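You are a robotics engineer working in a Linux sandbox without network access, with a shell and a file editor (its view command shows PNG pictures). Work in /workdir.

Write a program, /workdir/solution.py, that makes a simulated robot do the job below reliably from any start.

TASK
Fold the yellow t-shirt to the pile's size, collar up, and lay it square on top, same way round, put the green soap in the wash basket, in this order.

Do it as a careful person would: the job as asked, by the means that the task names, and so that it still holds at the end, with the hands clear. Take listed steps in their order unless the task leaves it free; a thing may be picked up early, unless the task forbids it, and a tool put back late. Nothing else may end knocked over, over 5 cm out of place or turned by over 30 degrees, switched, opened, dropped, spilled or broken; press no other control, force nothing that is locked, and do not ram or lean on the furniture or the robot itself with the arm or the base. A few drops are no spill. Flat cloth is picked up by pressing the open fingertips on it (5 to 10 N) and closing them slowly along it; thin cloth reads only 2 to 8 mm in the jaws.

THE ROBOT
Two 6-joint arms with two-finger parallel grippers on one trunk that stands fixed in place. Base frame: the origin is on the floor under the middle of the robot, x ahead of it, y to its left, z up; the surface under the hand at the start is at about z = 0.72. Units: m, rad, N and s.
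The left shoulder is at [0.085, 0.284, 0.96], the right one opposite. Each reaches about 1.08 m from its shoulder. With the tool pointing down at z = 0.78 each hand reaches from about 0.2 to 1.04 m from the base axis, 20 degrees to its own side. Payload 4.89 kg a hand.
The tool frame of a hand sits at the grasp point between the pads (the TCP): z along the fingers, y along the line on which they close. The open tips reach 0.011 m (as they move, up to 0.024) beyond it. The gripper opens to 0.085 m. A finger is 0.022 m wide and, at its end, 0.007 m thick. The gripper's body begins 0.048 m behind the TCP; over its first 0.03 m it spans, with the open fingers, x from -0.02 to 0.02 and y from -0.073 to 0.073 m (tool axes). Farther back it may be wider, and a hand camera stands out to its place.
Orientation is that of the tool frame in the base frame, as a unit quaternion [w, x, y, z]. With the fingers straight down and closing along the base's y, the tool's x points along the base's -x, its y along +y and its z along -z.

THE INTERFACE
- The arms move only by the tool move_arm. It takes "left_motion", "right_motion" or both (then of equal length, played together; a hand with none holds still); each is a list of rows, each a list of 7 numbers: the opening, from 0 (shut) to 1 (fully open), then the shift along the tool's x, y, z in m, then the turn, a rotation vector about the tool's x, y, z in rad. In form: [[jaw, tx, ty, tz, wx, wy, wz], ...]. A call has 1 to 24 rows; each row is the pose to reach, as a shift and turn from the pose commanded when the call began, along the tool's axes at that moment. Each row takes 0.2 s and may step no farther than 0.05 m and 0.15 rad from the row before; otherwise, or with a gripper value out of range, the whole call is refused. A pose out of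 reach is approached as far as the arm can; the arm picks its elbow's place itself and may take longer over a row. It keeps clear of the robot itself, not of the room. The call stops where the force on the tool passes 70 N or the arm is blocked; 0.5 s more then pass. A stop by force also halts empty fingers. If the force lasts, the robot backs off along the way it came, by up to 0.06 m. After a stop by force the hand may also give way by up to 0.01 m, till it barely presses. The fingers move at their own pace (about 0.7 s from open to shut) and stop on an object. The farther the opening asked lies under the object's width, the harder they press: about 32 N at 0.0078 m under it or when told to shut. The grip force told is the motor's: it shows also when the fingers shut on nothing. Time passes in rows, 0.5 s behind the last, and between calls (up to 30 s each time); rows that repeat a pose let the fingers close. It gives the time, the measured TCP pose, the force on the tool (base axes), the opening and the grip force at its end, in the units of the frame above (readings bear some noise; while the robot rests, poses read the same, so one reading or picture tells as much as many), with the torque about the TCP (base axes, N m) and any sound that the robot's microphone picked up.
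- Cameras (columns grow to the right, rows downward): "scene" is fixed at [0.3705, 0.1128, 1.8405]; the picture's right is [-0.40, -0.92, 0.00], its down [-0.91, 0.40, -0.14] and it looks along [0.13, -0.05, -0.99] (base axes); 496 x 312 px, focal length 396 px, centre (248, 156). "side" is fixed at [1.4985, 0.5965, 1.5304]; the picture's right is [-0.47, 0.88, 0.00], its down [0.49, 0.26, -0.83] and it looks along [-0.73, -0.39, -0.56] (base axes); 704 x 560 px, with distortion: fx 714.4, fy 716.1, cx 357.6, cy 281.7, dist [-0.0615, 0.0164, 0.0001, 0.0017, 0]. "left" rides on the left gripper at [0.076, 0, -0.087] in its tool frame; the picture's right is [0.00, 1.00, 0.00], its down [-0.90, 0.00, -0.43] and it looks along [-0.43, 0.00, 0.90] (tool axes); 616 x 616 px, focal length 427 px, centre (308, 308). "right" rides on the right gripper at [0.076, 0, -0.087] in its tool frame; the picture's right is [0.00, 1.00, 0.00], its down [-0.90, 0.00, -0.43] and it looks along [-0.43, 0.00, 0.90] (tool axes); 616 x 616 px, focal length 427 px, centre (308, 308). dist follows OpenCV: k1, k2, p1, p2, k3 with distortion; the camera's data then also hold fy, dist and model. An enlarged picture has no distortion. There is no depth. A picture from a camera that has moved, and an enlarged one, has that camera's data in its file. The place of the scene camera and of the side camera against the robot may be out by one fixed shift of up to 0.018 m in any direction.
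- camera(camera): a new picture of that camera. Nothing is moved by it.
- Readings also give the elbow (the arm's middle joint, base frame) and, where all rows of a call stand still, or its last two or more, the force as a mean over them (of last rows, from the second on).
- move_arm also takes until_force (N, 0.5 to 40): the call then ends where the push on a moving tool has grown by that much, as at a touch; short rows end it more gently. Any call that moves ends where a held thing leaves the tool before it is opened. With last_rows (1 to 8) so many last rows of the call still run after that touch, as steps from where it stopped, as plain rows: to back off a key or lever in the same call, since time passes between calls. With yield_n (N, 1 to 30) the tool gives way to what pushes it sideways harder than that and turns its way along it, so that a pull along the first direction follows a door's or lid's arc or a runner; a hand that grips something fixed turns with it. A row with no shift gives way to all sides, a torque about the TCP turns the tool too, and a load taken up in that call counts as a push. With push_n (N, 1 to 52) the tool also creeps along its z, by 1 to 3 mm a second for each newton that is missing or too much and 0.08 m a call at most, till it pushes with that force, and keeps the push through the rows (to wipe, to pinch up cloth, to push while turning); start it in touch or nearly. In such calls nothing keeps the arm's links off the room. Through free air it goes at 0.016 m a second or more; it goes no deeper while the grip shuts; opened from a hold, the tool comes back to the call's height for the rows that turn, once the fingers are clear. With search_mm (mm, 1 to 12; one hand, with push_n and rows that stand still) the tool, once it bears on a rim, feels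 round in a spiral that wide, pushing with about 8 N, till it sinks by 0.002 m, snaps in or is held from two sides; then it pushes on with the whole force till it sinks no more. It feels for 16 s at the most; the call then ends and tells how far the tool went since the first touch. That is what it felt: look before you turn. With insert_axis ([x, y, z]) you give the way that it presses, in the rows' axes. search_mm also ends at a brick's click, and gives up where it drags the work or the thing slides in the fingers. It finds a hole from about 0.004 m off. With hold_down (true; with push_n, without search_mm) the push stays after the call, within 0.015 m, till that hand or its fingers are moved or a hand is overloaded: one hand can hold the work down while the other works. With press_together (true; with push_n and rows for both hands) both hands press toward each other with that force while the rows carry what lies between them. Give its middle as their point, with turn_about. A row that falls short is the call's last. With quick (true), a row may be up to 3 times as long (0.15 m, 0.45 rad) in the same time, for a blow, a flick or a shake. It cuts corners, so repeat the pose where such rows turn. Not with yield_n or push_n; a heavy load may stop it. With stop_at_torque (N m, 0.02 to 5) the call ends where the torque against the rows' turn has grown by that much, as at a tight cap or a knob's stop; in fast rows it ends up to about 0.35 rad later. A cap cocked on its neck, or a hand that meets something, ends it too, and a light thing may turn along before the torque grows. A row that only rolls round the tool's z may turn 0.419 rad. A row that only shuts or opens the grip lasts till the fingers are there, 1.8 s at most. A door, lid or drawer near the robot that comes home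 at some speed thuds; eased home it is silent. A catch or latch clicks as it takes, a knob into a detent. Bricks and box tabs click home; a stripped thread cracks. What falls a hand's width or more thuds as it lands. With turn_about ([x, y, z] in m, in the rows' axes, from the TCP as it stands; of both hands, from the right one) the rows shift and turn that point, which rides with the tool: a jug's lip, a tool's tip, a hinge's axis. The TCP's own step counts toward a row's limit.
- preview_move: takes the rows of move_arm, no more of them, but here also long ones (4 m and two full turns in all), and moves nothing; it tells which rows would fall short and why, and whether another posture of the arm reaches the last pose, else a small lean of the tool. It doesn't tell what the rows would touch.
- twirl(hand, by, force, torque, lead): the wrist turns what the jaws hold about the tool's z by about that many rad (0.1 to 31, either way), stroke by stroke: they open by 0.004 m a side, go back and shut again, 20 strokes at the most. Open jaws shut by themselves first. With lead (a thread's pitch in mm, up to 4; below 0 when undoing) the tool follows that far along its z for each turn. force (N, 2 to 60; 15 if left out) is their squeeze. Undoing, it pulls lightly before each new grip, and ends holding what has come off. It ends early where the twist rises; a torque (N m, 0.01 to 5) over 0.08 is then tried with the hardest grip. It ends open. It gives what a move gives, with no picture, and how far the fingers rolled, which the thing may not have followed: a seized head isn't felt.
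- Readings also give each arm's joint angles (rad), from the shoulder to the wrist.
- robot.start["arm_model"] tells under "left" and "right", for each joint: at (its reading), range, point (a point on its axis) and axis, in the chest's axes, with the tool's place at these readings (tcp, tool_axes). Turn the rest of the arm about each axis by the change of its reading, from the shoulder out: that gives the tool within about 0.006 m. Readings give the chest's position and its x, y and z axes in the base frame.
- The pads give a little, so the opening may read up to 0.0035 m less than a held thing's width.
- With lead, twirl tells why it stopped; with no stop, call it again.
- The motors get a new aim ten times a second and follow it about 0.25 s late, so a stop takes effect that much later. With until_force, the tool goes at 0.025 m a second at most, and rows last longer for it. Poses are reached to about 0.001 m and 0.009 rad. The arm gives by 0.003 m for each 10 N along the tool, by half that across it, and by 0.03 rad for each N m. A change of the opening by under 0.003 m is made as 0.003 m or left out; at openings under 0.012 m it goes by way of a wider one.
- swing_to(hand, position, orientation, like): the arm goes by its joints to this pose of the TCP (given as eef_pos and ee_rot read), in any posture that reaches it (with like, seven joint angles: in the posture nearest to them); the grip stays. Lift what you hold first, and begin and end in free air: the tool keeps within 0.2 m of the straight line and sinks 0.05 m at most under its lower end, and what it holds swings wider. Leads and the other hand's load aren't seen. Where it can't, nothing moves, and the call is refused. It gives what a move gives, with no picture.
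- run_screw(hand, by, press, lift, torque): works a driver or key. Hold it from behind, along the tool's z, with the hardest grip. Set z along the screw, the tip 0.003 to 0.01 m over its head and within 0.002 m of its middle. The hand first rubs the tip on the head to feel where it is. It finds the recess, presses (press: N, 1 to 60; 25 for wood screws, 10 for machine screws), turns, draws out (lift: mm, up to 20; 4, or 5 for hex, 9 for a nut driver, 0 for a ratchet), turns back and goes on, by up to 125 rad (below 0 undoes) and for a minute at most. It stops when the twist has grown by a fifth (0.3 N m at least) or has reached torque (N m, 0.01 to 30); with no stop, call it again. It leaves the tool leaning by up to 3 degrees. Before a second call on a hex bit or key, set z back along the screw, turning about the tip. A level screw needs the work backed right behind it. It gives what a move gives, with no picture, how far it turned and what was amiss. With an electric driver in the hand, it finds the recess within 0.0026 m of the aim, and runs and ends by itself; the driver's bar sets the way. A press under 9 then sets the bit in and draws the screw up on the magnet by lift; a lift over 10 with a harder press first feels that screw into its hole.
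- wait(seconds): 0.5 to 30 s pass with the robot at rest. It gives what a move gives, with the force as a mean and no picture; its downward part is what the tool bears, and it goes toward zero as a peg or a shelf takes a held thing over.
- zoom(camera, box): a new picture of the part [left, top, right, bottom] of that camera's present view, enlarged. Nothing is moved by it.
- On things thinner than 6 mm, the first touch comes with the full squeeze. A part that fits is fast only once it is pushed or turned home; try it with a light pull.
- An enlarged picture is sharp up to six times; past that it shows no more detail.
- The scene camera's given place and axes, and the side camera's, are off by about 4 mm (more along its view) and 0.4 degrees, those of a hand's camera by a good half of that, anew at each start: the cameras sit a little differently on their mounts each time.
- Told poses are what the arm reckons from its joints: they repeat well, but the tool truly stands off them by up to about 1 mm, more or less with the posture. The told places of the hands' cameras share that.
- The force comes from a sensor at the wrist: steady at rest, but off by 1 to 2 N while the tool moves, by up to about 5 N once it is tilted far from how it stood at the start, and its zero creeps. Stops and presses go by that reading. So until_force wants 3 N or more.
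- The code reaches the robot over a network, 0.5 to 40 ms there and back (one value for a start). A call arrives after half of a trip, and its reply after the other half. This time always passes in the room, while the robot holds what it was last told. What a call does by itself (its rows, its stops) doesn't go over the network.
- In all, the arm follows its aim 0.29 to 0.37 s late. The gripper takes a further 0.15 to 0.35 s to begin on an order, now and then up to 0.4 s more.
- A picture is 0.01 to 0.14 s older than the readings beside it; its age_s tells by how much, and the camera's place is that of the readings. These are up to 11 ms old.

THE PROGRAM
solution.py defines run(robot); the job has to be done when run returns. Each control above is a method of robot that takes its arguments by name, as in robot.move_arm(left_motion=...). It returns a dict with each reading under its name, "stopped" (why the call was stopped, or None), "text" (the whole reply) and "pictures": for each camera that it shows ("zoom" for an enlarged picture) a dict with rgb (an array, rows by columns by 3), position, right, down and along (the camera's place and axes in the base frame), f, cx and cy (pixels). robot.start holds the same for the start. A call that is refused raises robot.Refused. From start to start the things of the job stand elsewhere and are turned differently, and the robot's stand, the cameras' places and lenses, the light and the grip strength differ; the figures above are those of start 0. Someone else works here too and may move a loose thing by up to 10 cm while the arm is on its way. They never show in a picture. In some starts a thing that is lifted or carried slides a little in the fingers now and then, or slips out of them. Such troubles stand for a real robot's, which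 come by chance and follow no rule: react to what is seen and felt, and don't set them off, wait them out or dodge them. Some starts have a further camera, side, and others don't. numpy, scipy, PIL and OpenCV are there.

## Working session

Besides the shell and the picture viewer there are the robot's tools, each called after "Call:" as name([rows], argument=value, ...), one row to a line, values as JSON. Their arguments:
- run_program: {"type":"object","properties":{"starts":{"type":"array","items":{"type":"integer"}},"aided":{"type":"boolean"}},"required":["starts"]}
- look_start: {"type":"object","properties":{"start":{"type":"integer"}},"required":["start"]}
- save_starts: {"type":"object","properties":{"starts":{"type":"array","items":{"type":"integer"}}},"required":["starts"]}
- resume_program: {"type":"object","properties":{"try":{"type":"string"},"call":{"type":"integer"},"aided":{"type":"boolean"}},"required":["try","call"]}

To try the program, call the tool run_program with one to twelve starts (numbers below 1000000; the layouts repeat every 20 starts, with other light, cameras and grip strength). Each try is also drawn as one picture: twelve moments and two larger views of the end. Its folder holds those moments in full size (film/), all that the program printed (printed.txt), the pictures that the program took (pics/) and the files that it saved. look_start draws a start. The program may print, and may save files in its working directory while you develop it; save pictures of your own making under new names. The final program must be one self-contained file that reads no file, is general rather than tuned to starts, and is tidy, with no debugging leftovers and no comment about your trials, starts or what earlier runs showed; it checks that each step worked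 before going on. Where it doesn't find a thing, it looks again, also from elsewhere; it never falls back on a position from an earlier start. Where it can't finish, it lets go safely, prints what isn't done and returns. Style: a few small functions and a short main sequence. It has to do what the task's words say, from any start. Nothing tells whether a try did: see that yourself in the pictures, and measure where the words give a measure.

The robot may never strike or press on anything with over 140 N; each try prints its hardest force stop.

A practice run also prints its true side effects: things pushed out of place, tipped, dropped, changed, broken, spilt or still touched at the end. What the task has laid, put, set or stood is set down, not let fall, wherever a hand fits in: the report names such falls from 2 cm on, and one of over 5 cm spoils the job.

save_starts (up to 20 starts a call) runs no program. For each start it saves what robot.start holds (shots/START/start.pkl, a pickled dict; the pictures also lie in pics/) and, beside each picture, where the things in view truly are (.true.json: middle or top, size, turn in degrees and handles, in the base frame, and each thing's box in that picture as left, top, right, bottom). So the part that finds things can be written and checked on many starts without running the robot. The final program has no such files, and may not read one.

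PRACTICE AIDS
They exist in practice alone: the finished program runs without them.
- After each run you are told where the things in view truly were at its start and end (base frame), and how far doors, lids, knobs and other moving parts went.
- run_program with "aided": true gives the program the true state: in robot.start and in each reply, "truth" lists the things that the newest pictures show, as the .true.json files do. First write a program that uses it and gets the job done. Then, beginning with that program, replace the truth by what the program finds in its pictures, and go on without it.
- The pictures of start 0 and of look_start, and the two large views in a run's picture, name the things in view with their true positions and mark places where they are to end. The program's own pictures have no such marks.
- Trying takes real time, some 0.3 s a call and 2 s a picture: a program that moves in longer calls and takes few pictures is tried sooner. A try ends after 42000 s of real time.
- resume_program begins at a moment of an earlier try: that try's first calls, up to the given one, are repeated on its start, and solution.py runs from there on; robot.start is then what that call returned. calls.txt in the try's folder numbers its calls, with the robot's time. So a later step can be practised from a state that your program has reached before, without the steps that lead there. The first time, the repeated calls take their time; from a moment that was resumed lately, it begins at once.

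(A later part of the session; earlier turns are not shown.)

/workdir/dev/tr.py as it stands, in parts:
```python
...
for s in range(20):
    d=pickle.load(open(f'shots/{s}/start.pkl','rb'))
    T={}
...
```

```bash
cd /workdir; cat > dev/lib.py <<'E'
import numpy as np, cv2, time
from scipy.spatial.transform import Rotation as Rot, Slerp
HANDS=('left','right')
def down(yaw=0.0, pitch=0.0, roll=0.0):
    """fingers down, closing along base y at yaw 0. pitch: about tool y, roll: about tool x"""
    return Rot.from_euler('z',yaw)*Rot.from_quat([0,1,0,0])*Rot.from_euler('y',pitch)*Rot.from_euler('x',roll)
class Bot:
    def __init__(s,robot):
        s.r=robot; s.last=robot.start
        s.jaw={h:min(1.0,s.last[h+'_opening']/0.085) for h in HANDS}
        for h in HANDS:
            if s.last[h+'_gripper_force']>5: s.jaw[h]=0.0
    def pose(s,h):
        q=s.last[h+'_ee_rot']
        return np.array(s.last[h+'_eef_pos']),Rot.from_quat([q[1],q[2],q[3],q[0]])
    def play(s,tracks,**kw):
        n=max(len(t) for t in tracks.values())
        for i in range(0,n,24):
            args={}
            for h,t in tracks.items():
                t=list(t)+[t[-1]]*(n-len(t))
                p0,r0=s.pose(h)
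                args[h+'_motion']=[[float(j),*map(float,r0.inv().apply(p-p0)),*map(float,(r0.inv()*r).as_rotvec())] for p,r,j in t[i:i+24]]
                s.jaw[h]=t[i:i+24][-1][2]
            s.last=s.r.move_arm(**args,**kw)
            if s.last['stopped']: 
                print('stopped:',s.last['stopped']); break
        return s.last
    def go(s,goals,step=0.04,turn=0.12,**kw):
        """goals: hand -> list of (pos, rot, jaw) ; None keeps"""
        cur={h:(*s.pose(h),s.jaw[h]) for h in goals}
        goals={h:(g if isinstance(g,list) else [g]) for h,g in goals.items()}
        tracks={h:[] for h in goals}
        for k in range(max(len(g) for g in goals.values())):
            nxt={}
            for h,g in goals.items():
                w=g[min(k,len(g)-1)]
                nxt[h]=tuple(c if x is None else x for c,x in zip(cur[h],w))
            n=max(max(np.linalg.norm(np.array(nxt[h][0])-cur[h][0])/step,(cur[h][1].inv()*nxt[h][1]).magnitude()/turn) for h in goals)
            n=max(1,int(np.ceil(n)))
            for h in goals:
                p0,r0,j0=cur[h]; p1,r1,j1=nxt[h]; p1=np.array(p1,float); rv=(r0.inv()*r1).as_rotvec()
                tracks[h]+=[(p0+(p1-p0)*i/n,r0*Rot.from_rotvec(rv*i/n),j0+(j1-j0)*i/n) for i in range(1,n+1)]
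                cur[h]=(p1,r1,j1)
        return s.play(tracks,**kw)
    def jaws(s,tgt,n=1,hold=0,**kw):
        tr={}
        for h,j in tgt.items():
            p,r=s.pose(h); j0=s.jaw[h]
            tr[h]=[(p,r,j0+(j-j0)*i/n) for i in range(1,n+1)]+[(p,r,j)]*hold
        return s.play(tr,**kw)
    def show(s,tag=''):
        L=s.last
        print(tag,'t=%.1f'%L['time_s'],*['| %s p=%s F=%s o=%.4f g=%.0f'%(h[0],L[h+'_eef_pos'],L[h+'_force'],L[h+'_opening'],L[h+'_gripper_force']) for h in HANDS])
    def cam(s,c): 
        r=s.r.camera(camera=c); s.seen=r
        return r['pictures'][c]
    def zoom(s,c,box): return s.r.zoom(camera=c,box=[int(b) for b in box])['pictures']['zoom']
    def zoom_at(s,c,P,rad):
        pic=s.r.start['pictures'].get(c) or s.cam(c)
        uv=project(pic,np.array([P]))[0]; d=np.dot(np.array(P)-pic['position'],pic['along']); k=rad*pic['f']/d
        H,W=pic['rgb'].shape[:2]
        return s.zoom(c,[max(0,uv[0]-k),max(0,uv[1]-k),min(W,uv[0]+k),min(H,uv[1]+k)])
def project(pic,P):
    d=np.asarray(P,float)-pic['position']; z=d@pic['along']; x=d@pic['right']/z; y=d@pic['down']/z
    if 'dist' in pic:
        k1,k2,p1,p2,k3=pic['dist']; r2=x*x+y*y; g=1+k1*r2+k2*r2*r2+k3*r2**3
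        x,y=x*g+2*p1*x*y+p2*(r2+2*x*x),y*g+p1*(r2+2*y*y)+2*p2*x*y
    return np.stack([pic['cx']+pic['f']*x,pic['cy']+pic.get('fy',pic['f'])*y],-1)
def ortho(pic,z,x0,x1,y0,y1,res=0.001):
    X,Y=np.meshgrid(np.arange(x1,x0,-res),np.arange(y1,y0,-res),indexing='ij')
    uv=project(pic,np.stack([X,Y,np.full_like(X,z)],-1)).astype(np.float32)-0.5
    return cv2.remap(pic['rgb'],uv[...,0],uv[...,1],cv2.INTER_LINEAR)
def save(name,im): cv2.imwrite(name,np.ascontiguousarray(im[...,::-1]))
def thing(robot,name):
    return [t for t in robot.start['truth'] if t['name']==name]
E
cat > dev/e1.py <<'E'
def run(robot):
    b=Bot(robot)
    print(robot.start['truth'])
    b.go({'left':([0.45,0.5,1.05],down(),1),'right':([0.27,-0.33,0.98],down(),1)}); b.show()
    print(b.last['text'], list(b.last['pictures']))
    b.cam('right')
    b.zoom_at('side',[0.39,-0.33,0.75],0.17)
    b.zoom_at('scene',[0.53,0.04,0.72],0.3)
    # pinch at the hem corner
    b.go({'right':[([0.33,-0.09,0.85],down(),0.45),([0.33,-0.09,0.755],down(),0.45)]}); b.show()
    b.go({'right':([0.33,-0.09,0.725],None,None)},step=0.005,until_force=4); b.show('touch'); print(b.last['text'])
    b.jaws({'right':0},n=10,hold=3,push_n=7); b.show('pinch'); print(b.last['text'])
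    b.cam('right')
    b.go({'right':([0.36,-0.06,0.82],None,None)},step=0.02); b.show('lift')
    b.zoom_at('side',[0.36,-0.06,0.78],0.17)
    b.go({'right':[([0.45,0.04,0.90],None,None),([0.56,0.15,0.85],None,None),([0.63,0.22,0.76],None,None)]},step=0.02); b.show('over')
    b.jaws({'right':0.5}); 
    b.go({'right':[([0.63,0.22,0.9],None,None),([0.45,-0.4,1.0],None,None)]}); b.show('away')
    b.zoom_at('scene',[0.53,0.04,0.72],0.3)
    b.zoom_at('side',[0.53,0.04,0.72],0.3)
E
cat dev/lib.py dev/e1.py > solution.py
```

```text
(no output)
```

Call:
run_program(starts=[0], aided=true)

```text
start 0: the program ran to its end; ended at 25 s after 15 calls; force stops 0; side effects: none; picture: runs/002_start0/film.png
truly, at the start (base frame, m): yellow t-shirt middle [0.53, 0.043, 0.722], its own corners (two of the hem, then the upper outer ends) [[0.302, 0.213, 0.722], [0.296, -0.119, 0.722], [0.64, -0.211, 0.723], [0.649, 0.293, 0.723]], the middle of its top edge [0.733, 0.039, 0.722], 100% lying open; green soap middle [0.661, -0.288, 0.738], turned -152.0 degrees; wash basket top [0.59, 0.43, 0.726], turned -90.0 degrees; wash basket middle [0.59, 0.43, 0.75], turned -90.0 degrees; folded yellow t-shirt middle [0.391, -0.33, 0.751], turned -75.0 degrees; folded yellow t-shirt middle [0.405, -0.329, 0.73], turned -78.0 degrees
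truly, at the end (base frame, m): yellow t-shirt middle [0.589, 0.111, 0.726], its own corners (two of the hem, then the upper outer ends) [[0.362, 0.264, 0.731], [0.594, 0.211, 0.737], [0.608, -0.092, 0.723], [0.642, 0.292, 0.721]], the middle of its top edge [0.73, 0.04, 0.722], 59% lying open; green soap middle [0.661, -0.288, 0.738], turned -152.0 degrees; wash basket top [0.59, 0.43, 0.726], turned -90.0 degrees; folded yellow t-shirt middle [0.391, -0.33, 0.751], turned -75.0 degrees; folded yellow t-shirt middle [0.405, -0.329, 0.73], turned -78.0 degrees; wash basket middle [0.59, 0.43, 0.75], turned -90.0 degrees
 along as the tool got
touch t=6.8 | l p=[0.4502, 0.5001, 1.0498] F=[0.3, -0.2, -0.8] o=0.0853 g=0 | r p=[0.3298, -0.0901, 0.7452] F=[0.4, 0.3, 2.8] o=0.0380 g=0
time_s: 6.8
left_eef_pos: [0.4502, 0.5001, 1.0498]
left_ee_rot: [0.0, 0.001, 1.0, 0.0]
left_force: [0.3, -0.2, -0.8]
left_moment: [0.04, 0.04, 0.0]
left_opening: 0.0853
left_gripper_force: 0.0
left_joint angles: [-0.545, -0.258, 0.0, 2.033, 1.775, 1.571, -0.546]
left_elbow: [-0.0289, 0.3579, 1.371]
right_eef_pos: [0.3298, -0.0901, 0.7452]
right_ee_rot: [-0.002, 0.001, 1.0, 0.0]
right_force: [0.4, 0.3, 2.8]
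right_moment: [-0.09, 0.05, -0.01]
right_opening: 0.038
right_gripper_force: 0.1
right_joint angles: [0.564, 0.393, 0.0, 2.377, 2.766, 1.567, 0.564]
right_elbow: [0.1942, -0.3272, 1.3529]
right joints allow a turn about the tool's z of: [2.443, -3.491]
chest position: [-0.0001, -0.0001, 0.9599]
chest axes: [[1.0, 0.0, 0.0], [0.0, 1.0, 0.0], [0.0, 0.0, 1.0]]
stopped in row 4 (right hand): the force on the tool changed by as much as was asked; the commanded pose now lies on the row's line, as far along as the tool got
pinch t=12.0 | l p=[0.4502, 0.5, 1.0499] F=[0.2, -0.3, -0.7] o=0.0853 g=0 | r p=[0.3298, -0.0901, 0.7466] F=[0.6, 0.6, 7.9] o=0.0036 g=32
time_s: 12.0
left_eef_pos: [0.4502, 0.5, 1.0499]
left_ee_rot: [0.0, 0.001, 1.0, 0.0]
left_force: [0.2, -0.3, -0.7]
left_mean force: [0.25, -0.23, -0.54]
left_moment: [0.04, 0.04, 0.01]
left_opening: 0.0853
left_gripper_force: 0.2
left_joint angles: [-0.545, -0.258, 0.0, 2.033, 1.775, 1.571, -0.545]
left_elbow: [-0.0289, 0.3579, 1.371]
right_eef_pos: [0.3298, -0.0901, 0.7466]
right_ee_rot: [-0.002, 0.001, 1.0, 0.001]
right_force: [0.6, 0.6, 7.9]
right_mean force: [0.44, 0.6, 7.37]
right_moment: [0.02, 0.03, -0.01]
right_opening: 0.0036
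right_gripper_force: 31.7
right_joint angles: [0.564, 0.389, 0.0, 2.377, 2.763, 1.567, 0.565]
right_elbow: [0.192, -0.3282, 1.3532]
right joints allow a turn about the tool's z of: [2.443, -3.491]
chest position: [-0.0002, -0.0001, 0.9599]
chest axes: [[1.0, 0.0, 0.0001], [0.0, 1.0, 0.0], [-0.0001, 0.0, 1.0]]
lift t=13.6 | l p=[0.4503, 0.4999, 1.0498] F=[0.3, -0.2, -0.7] o=0.0853 g=0 | r p=[0.3595, -0.0597, 0.818] F=[0.6, 0.3, -1.0] o=0.0036 g=32
over t=19.0 | l p=[0.4501, 0.5, 1.0499] F=[0.5, 0.1, -0.6] o=0.0853 g=0 | r p=[0.6296, 0.2207, 0.7593] F=[0.0, -0.2, 0.6] o=0.0036 g=32
away t=25.3 | l p=[0.4505, 0.4997, 1.0499] F=[0.9, -0.6, -0.9] o=0.0853 g=0 | r p=[0.4514, -0.3999, 1.0015] F=[0.1, 0.6, -0.1] o=0.0423 g=0
```

```bash
cd /workdir; ls runs/002_start0 runs/002_start0/pics runs/002_start0/film; cat runs/002_start0/calls.txt; head -c 2500 runs/002_start0/printed.txt
```

```text
runs/002_start0:
calls.txt
film
film.png
pics
printed.txt
solution.py

runs/002_start0/film:
00_0s.png
01_0s.png
02_5s.png
03_5s.png
04_12s.png
05_12s.png
06_19s.png
07_19s.png
08_25s.png
09_25s.png
10_25s.png
11_25s.png

runs/002_start0/pics:
000_left.json
000_left.png
000_right.json
000_right.png
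000_scene.json
000_scene.png
000_side.json
000_side.png
002_right.json
002_right.png
003_zoom.json
003_zoom.png
004_zoom.json
004_zoom.png
010_right.json
010_right.png
012_zoom.json
012_zoom.png
018_zoom.json
018_zoom.png
019_zoom.json
019_zoom.png
1 2.8 s move_arm
2 2.8 s camera
3 2.9 s zoom
4 2.9 s zoom
5 5.5 s move_arm
6 6.8 s move_arm
7 12.0 s move_arm
8 12.0 s camera
9 13.6 s move_arm
10 13.6 s zoom
11 19.0 s move_arm
12 20.4 s move_arm
13 25.3 s move_arm
14 25.3 s zoom
15 25.3 s zoom
[{'name': 'yellow t-shirt', 'centre': [0.53, 0.043, 0.722], 'corners': [[0.649, 0.293, 0.723], [0.302, 0.213, 0.722], [0.296, -0.119, 0.722], [0.64, -0.211, 0.723]], 'top_z': 0.729, 'own_corners': [[0.302, 0.213, 0.722], [0.296, -0.119, 0.722], [0.64, -0.211, 0.723], [0.649, 0.293, 0.723]], 'lies_open': 1.0, 'neck': [0.733, 0.039, 0.722]}, {'name': 'green soap', 'centre': [0.661, -0.288, 0.738], 'size': [0.085, 0.05, 0.036], 'yaw': -152.0, 'tilt': 0, 'foot_top_z': [0.72, 0.756]}, {'name': 'wash basket', 'top': [0.59, 0.43, 0.726], 'size': [0.19, 0.25], 'yaw': -90.0}, {'name': 'wash basket', 'centre': [0.59, 0.43, 0.75], 'size': [0.22, 0.28, 0.06], 'yaw': -90.0, 'tilt': 0, 'foot_top_z': [0.72, 0.78]}, {'name': 'folded yellow t-shirt', 'centre': [0.391, -0.33, 0.751], 'size': [0.189, 0.229, 0.021], 'yaw': -75.0, 'tilt': 0, 'foot_top_z': [0.741, 0.762]}, {'name': 'folded yellow t-shirt', 'centre': [0.405, -0.329, 0.73], 'size': [0.189, 0.229, 0.021], 'yaw': -78.0, 'tilt': 0, 'foot_top_z': [0.718, 0.742]}]
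 t=2.8 | l p=[0.4505, 0.5001, 1.0503] F=[0.7, -0.4, -0.3] o=0.0853 g=0 | r p=[0.2696, -0.3303, 0.9794] F=[0.7, -0.7, -0.6] o=0.0853 g=0
time_s: 2.8
left_eef_pos: [0.4505, 0.5001, 1.0503]
left_ee_rot: [0.001, 0.001, 1.0, 0.0]
left_force: [0.7, -0.4, -0.3]
left_moment: [0.05, 0.08, 0.0]
left_opening: 0.0853
left_gripper_force: 0.1
left_joint angles: [-0.546, -0.26, 0.0, 2.032, 1.773, 1.569, -0.548]
left_elbow: [-0.03, 0.357, 1.371]
right_eef_pos: [0.2696, -0.3303, 0.9794]
right_ee_rot: [0.003, 0.0, 1.0, 0.001]
right_force: [0.7, -0.7, -0.6]
right_moment: [0.09, 0.08, -0.01]
right_opening: 0.0853
right_gripper_force: 0.1
right_joint angles: [-0.227, -0.81, 0.0, 2.463, 1.656, 1.569, -0.227]
right_elbow: [-0.2379, -0.344, 1.2531]
left joints allow a turn about the tool's z of: [2.443, -3.491]
right joints allow a turn about the tool's z of: [3.142, -2.793]
chest position: [0.0001, -0.0001, 0.9599]
chest axes: [[1.0, 0.0, -0.0002], [0.0, 1.0, 0.0], [0.0002, 0.0, 1.0]] []
 t=5.5 | l p=[0.4502, 0.4998, 1.0499] F=[0.6, 0.1, -0.6] o=0.0853 g=0 | r p=[0.3284, -0.0908, 0.7542] F=[0.8, 0.0, 0.3] o=0.0380 g=0
stopped: stopped in row 4 (right hand): the force on the tool changed by as much as was asked; the commanded pose now lies on the row's line, as far along as the tool got
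touch t=6.8 | l p=[0.4502, 0.5001, 1.0498] F=[0.3, -0.2, -0.8] o=0.0853 g=0 | r p=[0.3298, -0.0901, 0.7452] F=[0.4, 0.3, 2.8] o=0.0380 g=0
time_s: 6.8
left_eef_pos: [0.4502, 0.5001, 1.0498]
left_ee_
```

View /workdir/runs/002_start0/film.png

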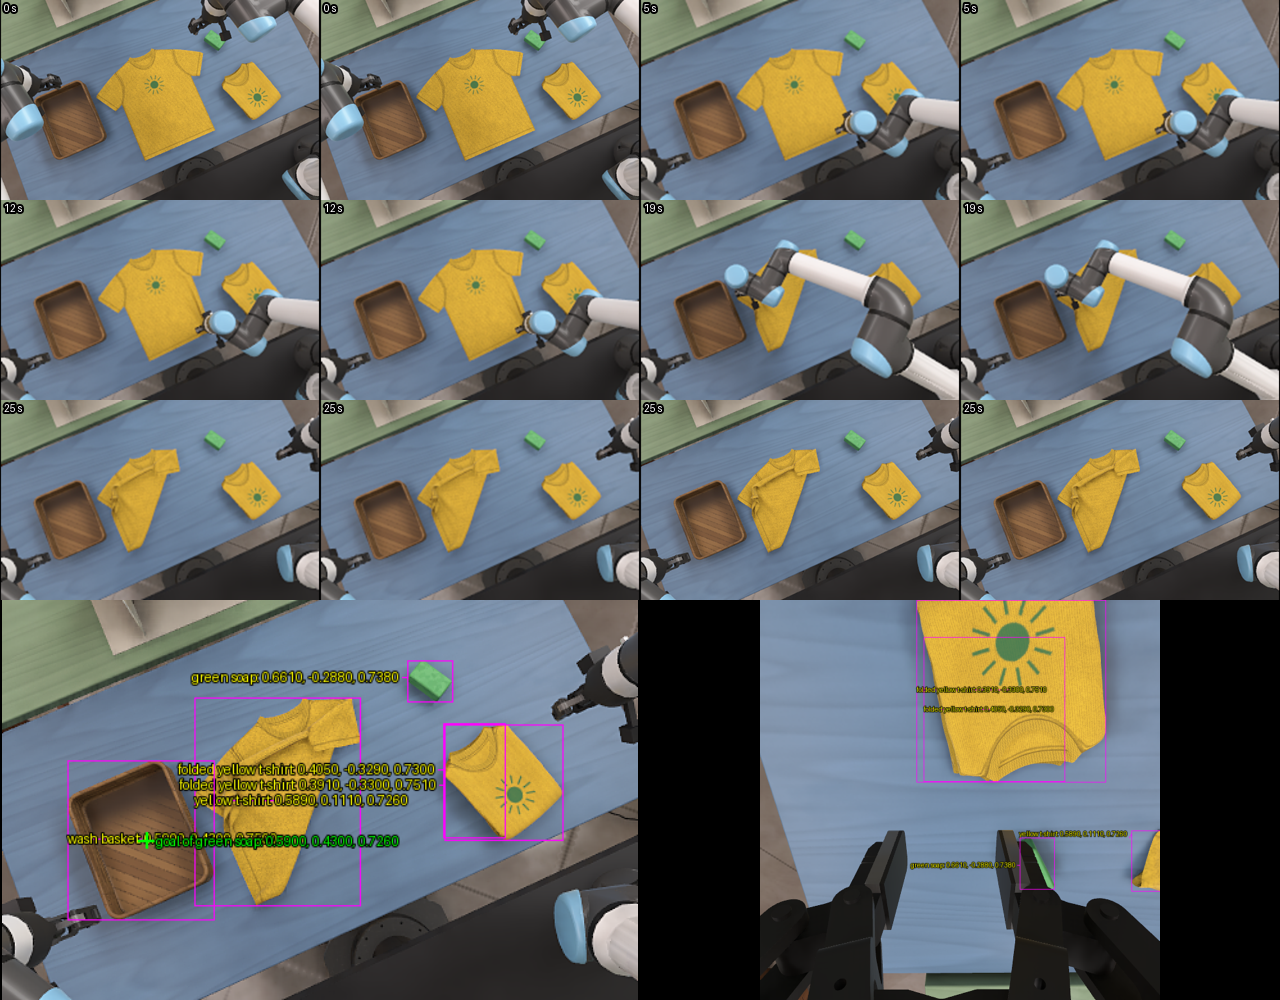

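```bash
cd /workdir; ls -l --time-style=full-iso runs/002_start0 runs/002_start0/pics | awk '{print $7,$9}' | head -50; cat runs/002_start0/pics/018_zoom.json; python3 - <<'E'
import cv2,numpy as np
ims=[cv2.imread(f'/workdir/runs/002_start0/pics/{n}.png') for n in ['002_right','003_zoom','010_right','012_zoom','018_zoom','019_zoom']]
print([i.shape for i in ims])
ims=[cv2.resize(i,(616,616),interpolation=cv2.INTER_AREA) for i in ims]
cv2.imwrite('/workdir/dev/v.png',np.vstack([np.hstack(ims[:3]),np.hstack(ims[3:])]))
E
```

```text
 
 
00:00:00.000000000 calls.txt
00:23:25.057612944 film
00:00:00.000000000 film.png
00:23:04.930750122 pics
00:23:01.838211020 printed.txt
00:12:08.892798597 solution.py
 
 
 
00:00:00.000000000 000_left.json
00:00:00.000000000 000_left.png
00:00:00.000000000 000_right.json
00:00:00.000000000 000_right.png
00:00:00.000000000 000_scene.json
00:00:00.000000000 000_scene.png
00:00:00.000000000 000_side.json
00:00:00.000000000 000_side.png
00:00:00.000000000 002_right.json
00:00:00.000000000 002_right.png
00:00:00.000000000 003_zoom.json
00:00:00.000000000 003_zoom.png
00:00:00.000000000 004_zoom.json
00:00:00.000000000 004_zoom.png
00:00:00.000000000 010_right.json
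00:00:00.000000000 010_right.png
00:00:00.000000000 012_zoom.json
00:00:00.000000000 012_zoom.png
00:00:00.000000000 018_zoom.json
00:00:00.000000000 018_zoom.png
00:00:00.000000000 019_zoom.json
00:00:00.000000000 019_zoom.png
{"position": [0.3705, 0.1128, 1.8405], "right": [-0.4012, -0.916, 0.0], "down": [-0.9074, 0.3975, -0.1369], "along": [0.1254, -0.0549, -0.9906], "f": 590.4, "cx": 247.3, "cy": 167.2, "age_s": 0.114}[(616, 616, 3), (563, 704, 3), (616, 616, 3), (563, 704, 3), (312, 496, 3), (563, 704, 3)]
```

View /workdir/dev/v.png

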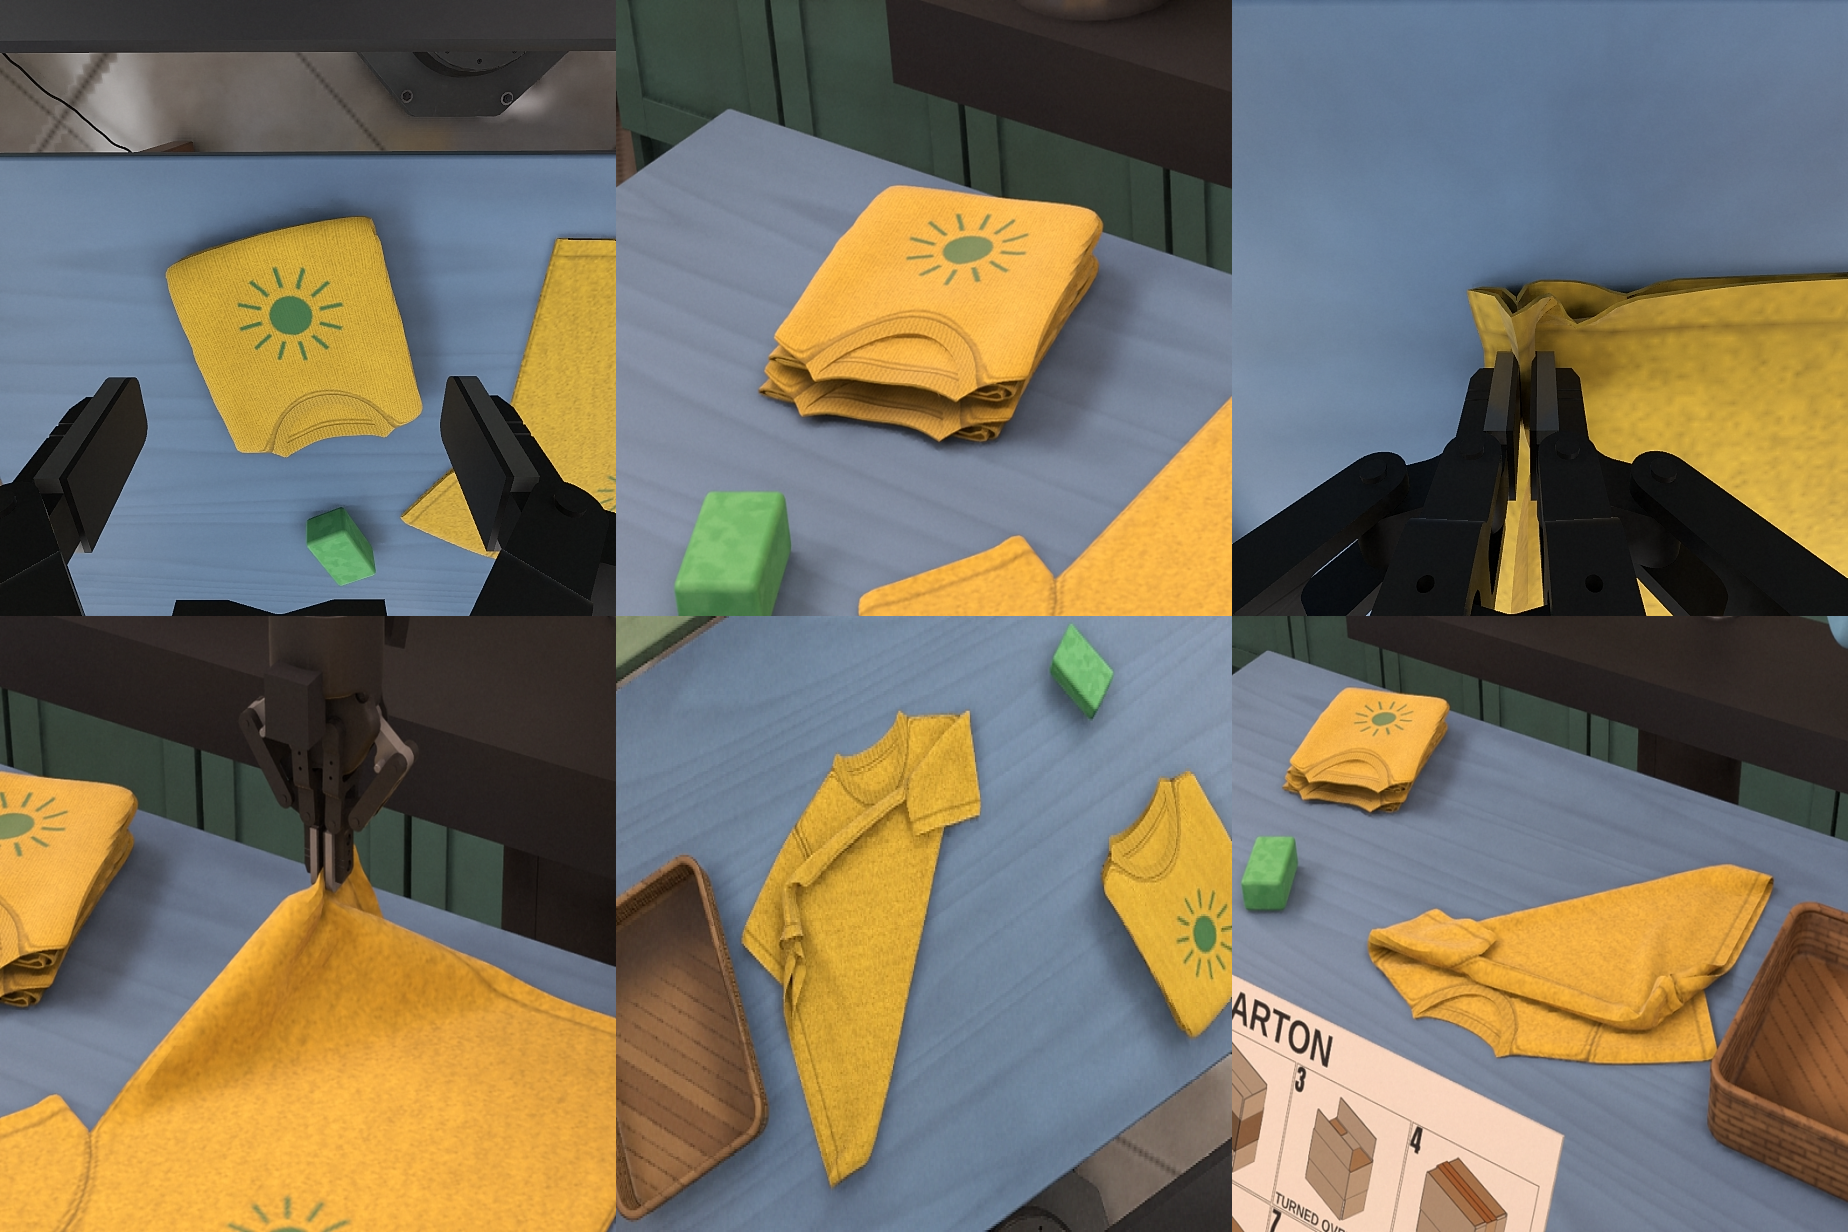

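```bash
cd /workdir; which gcc g++ cc clang; pip list 2>/dev/null | head -40; cat > dev/o1.py <<'E'
import sys; sys.path.insert(0,'dev')
from lib import *
import pickle,json
d=pickle.load(open('shots/12/start.pkl','rb'))
ims=[]
for c in ['scene','side']:
    im=ortho(d['pictures'][c],0.722,0.25,0.85,-0.55,0.35,0.001).copy()
    for x in np.arange(0.3,0.85,0.05):
        r=int((0.85-x)*1000); cv2.line(im,(0,r),(900,r),(255,255,255),1); cv2.putText(im,'%.2f'%(x-0.32),(0,r),0,0.4,(255,0,0),1)
    for y in np.arange(-0.52,0.35,0.05):
        r=int((0.35-y)*1000); cv2.line(im,(r,0),(r,600),(255,255,255),1); cv2.putText(im,'%.2f'%(y-0.03),(r,10),0,0.4,(255,0,0),1)
    ims.append(im)
save('dev/v.png',np.vstack(ims))
for s in range(20):
    d=pickle.load(open(f'shots/{s}/start.pkl','rb')); p=d['pictures']['scene']; print(s,p['position'],p['f'],'dist' in p, d['pictures']['left']['f'], d['pictures']['side']['position'], d['arm_model']['left']['point'][0])
E
python3 dev/o1.py
```

```text
0 [0.3705 0.1128 1.8405] 395.5 False 427.4 [1.4985 0.5965 1.5304] [0.06, 0.42, 0.0]
1 [0.6679 0.3851 1.7607] 267.5 False 427.4 [ 1.2066 -0.1704  1.453 ] [0.06, 0.42, 0.0]
2 [ 0.7285 -0.0533  1.83  ] 264.5 False 427.4 [ 1.3242 -0.133   1.4217] [0.06, 0.42, 0.0]
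3 [0.6983 0.2596 1.807 ] 292.7 False 427.4 [ 0.0117 -0.5937  1.3633] [0.06, 0.42, 0.0]
4 [ 0.6342 -0.1533  1.8404] 247.9 False 427.4 [0.947  0.5757 1.5875] [0.06, 0.42, 0.0]
5 [0.8858 0.2132 2.1569] 366.7 False 427.4 [ 1.1872 -0.0611  1.6753] [0.06, 0.42, 0.0]
6 [ 0.9548 -0.204   2.1938] 428.6 False 427.4 [1.2136 0.1863 1.6424] [0.06, 0.42, 0.0]
7 [0.5815 0.0623 1.8051] 391.7 False 427.4 [1.4386 0.3583 1.6421] [0.06, 0.42, 0.0]
8 [0.621  0.1512 1.8336] 242.8 False 427.4 [1.2153 0.3332 1.4311] [0.06, 0.42, 0.0]
9 [ 0.7543 -0.1099  1.9298] 319.5 False 427.4 [ 0.865  -0.8446  1.5094] [0.06, 0.42, 0.0]
10 [0.8839 0.0722 1.8215] 372.7 False 427.4 [ 1.4066 -0.0748  1.4028] [0.06, 0.42, 0.0]
11 [ 0.6022 -0.1268  1.86  ] 260.4 False 427.4 [ 1.6996 -0.1711  1.5753] [0.06, 0.42, 0.0]
12 [0.6739 0.2847 1.7982] 275.7 False 427.4 [1.3046 0.3691 1.4306] [0.06, 0.42, 0.0]
13 [0.8607 0.0755 1.8113] 321.2 False 427.4 [1.0108 0.6047 1.4898] [0.06, 0.42, 0.0]
14 [ 0.5258 -0.2294  2.0937] 428.6 False 427.4 [ 1.004  -0.2881  1.5163] [0.06, 0.42, 0.0]
15 [ 0.7686 -0.1987  1.7672] 266.4 False 427.4 [0.9308 0.5412 1.5611] [0.06, 0.42, 0.0]
16 [0.9198 0.1769 1.7712] 330.9 False 427.4 [1.5457 0.3576 1.7045] [0.06, 0.42, 0.0]
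17 [7.4820e-01 1.1000e-03 1.8912e+00] 297.6 False 427.4 [ 0.9954 -1.0562  1.7833] [0.06, 0.42, 0.0]
18 [0.5695 0.1691 1.8522] 278.9 False 427.4 [1.4871 0.4954 1.7015] [0.06, 0.42, 0.0]
19 [0.8686 0.0525 1.8088] 358.9 False 427.4 [ 1.2925 -0.466   1.3492] [0.06, 0.42, 0.0]which: no gcc in (/usr/local/sbin:/usr/local/bin:/usr/sbin:/usr/bin:/sbin:/bin)
which: no g++ in (/usr/local/sbin:/usr/local/bin:/usr/sbin:/usr/bin:/sbin:/bin)
which: no cc in (/usr/local/sbin:/usr/local/bin:/usr/sbin:/usr/bin:/sbin:/bin)
which: no clang in (/usr/local/sbin:/usr/local/bin:/usr/sbin:/usr/bin:/sbin:/bin)
```

View /workdir/dev/v.png

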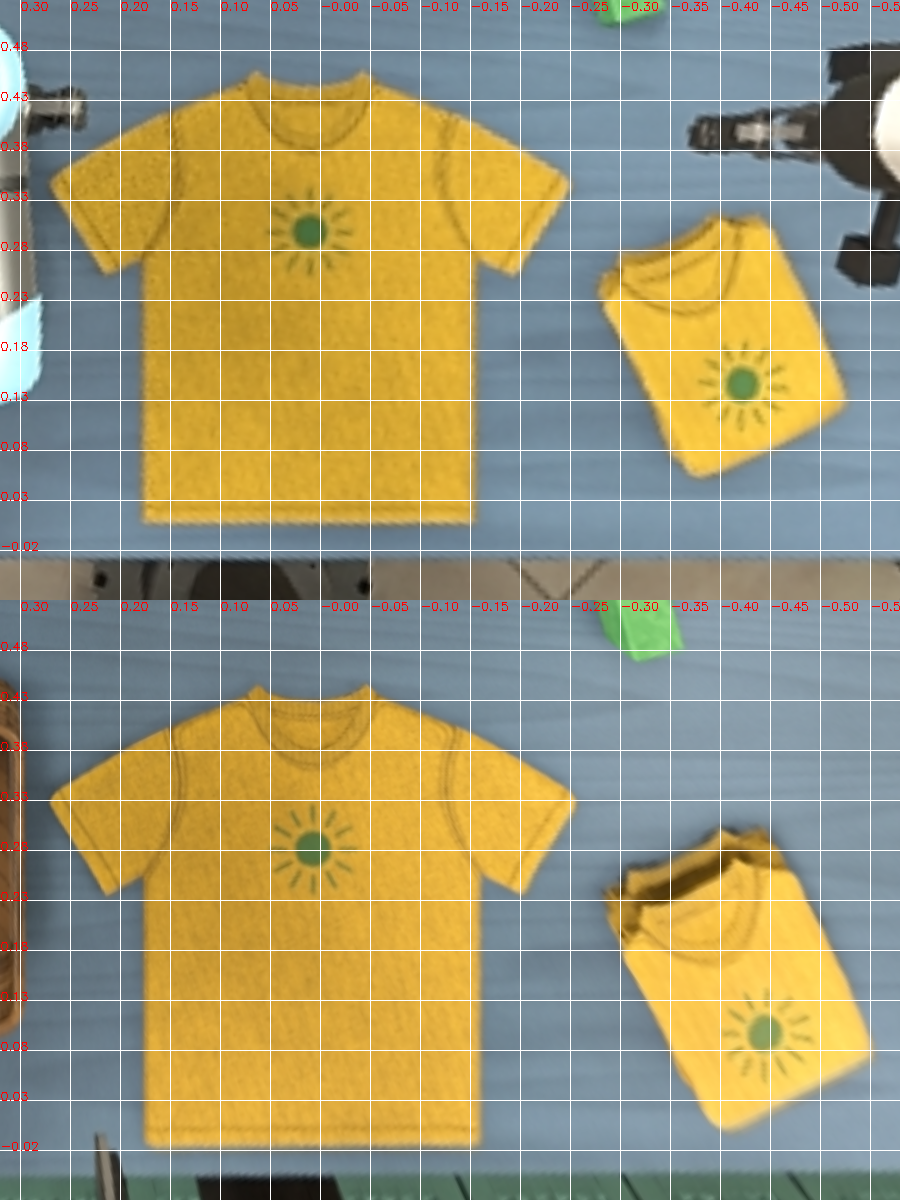

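```bash
cd /workdir; cat >> dev/lib.py <<'E'
import os,re
def start_no(): return int(re.search(r'start(\d+)',os.getcwd()).group(1))
class Frame:
    def __init__(s,o,yaw): s.o=np.array([o[0],o[1],0.72]); s.yaw=yaw; s.R=Rot.from_euler('z',yaw)
    def __call__(s,u,v,z=0): return s.o+s.R.apply([u,v,z])
    def inv(s,p): return s.R.inv().apply(np.array(p)-s.o)
def shirt_frame(robot):
    c=np.array(thing(robot,'yellow t-shirt')[0]['own_corners']); d=c[0]-c[1]
    return Frame((c[0]+c[1])/2,np.arctan2(d[1],d[0])-np.pi/2)
TIP=0.024
def tip(F,u,v,z,yaw=0,lean=(0,0),jaw=None):
    """pose with the finger tips at (u,v,z); lean: body of the hand leans toward +u,+v by these angles"""
    R=F.R*Rot.from_rotvec([-lean[1],lean[0],0])*down(yaw)
    return (F(u,v,z)-R.apply([0,0,TIP]),R,jaw)
T0=time.time()
def log(b,tag): b.show('%s w=%.0f'%(tag,time.time()-T0))
E
cat > dev/e2.py <<'E'
def side(b,F,s,tilt,k,h,a=0.095,op=0.4,stretch=0.003,end=0.0,shots=True):
    far,near=('left','right') if s>0 else ('right','left')
    U={far:0.398,near:0.022}; sg={far:1,near:-1}
    def P(v,z,t=0,st=0,jaw=None): return {h_:tip(F,U[h_]+sg[h_]*st,s*v,z,0,(0,s*t),jaw) for h_ in HANDS}
    def seq(*ps): return {h_:[p[h_] for p in ps] for h_ in HANDS}
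    b.go(seq(P(a,0.07,jaw=op),P(a,0.02,jaw=op),P(a,0.004,jaw=op)),step=0.048,turn=0.14); log(b,'at')
    b.jaws({h_:0 for h_ in HANDS},n=6,hold=1,push_n=7); log(b,'pinched')
    b.go(seq(P(a-0.01,0.03,0,stretch),P(a-k*h,h,0,stretch)),step=0.025); log(b,'top')
    b.cam(near); b.zoom_at('side',F(0.22,0,0.07),0.26)
    ze=0.008+0.012*np.sin(tilt)
    b.go(seq(P(a-k*h*0.35+end*0.65,h*0.35,tilt*0.65,stretch)),step=0.02); log(b,'mid')
    b.cam(near); b.zoom_at('side',F(0.22,0,0.07),0.26)
    b.go(seq(P(a+end,ze,tilt,stretch)),step=0.02); log(b,'down')
    b.cam(near); b.zoom_at('side',F(0.22,0,0.07),0.26)
    b.jaws({h_:0.25 for h_ in HANDS}); log(b,'open')
    b.go(seq(P(a+end+0.04*np.sin(tilt),ze+0.04,tilt),P(a+end,0.16,0)),step=0.04); log(b,'off')
    b.cam(near); b.cam(far); b.zoom_at('side',F(0.22,0,0.07),0.26); b.zoom_at('scene',F(0.22,0,0),0.26)
    print([t for t in b.seen['truth'] if t['name']=='yellow t-shirt'])
def run(robot):
    b=Bot(robot); F=shirt_frame(robot); n=start_no()//20
    tilt,k,end=[(0,0.8,0),(0.65,0.8,0),(0.65,1.0,0.01)][n]
    side(b,F,1,tilt,k,0.18,end=end)
    side(b,F,-1,tilt,max(k,0.9),0.16,end=0)
    b.go({'left':([0.45,0.4,1.05],down(),1),'right':([0.4,-0.4,1.05],down(),1)},step=0.048); log(b,'away')
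    b.zoom_at('scene',F(0.22,0,0),0.26); b.zoom_at('side',F(0.22,0,0.0),0.26)
E
cat dev/lib.py dev/e2.py > solution.py
```

```text
(no output)
```

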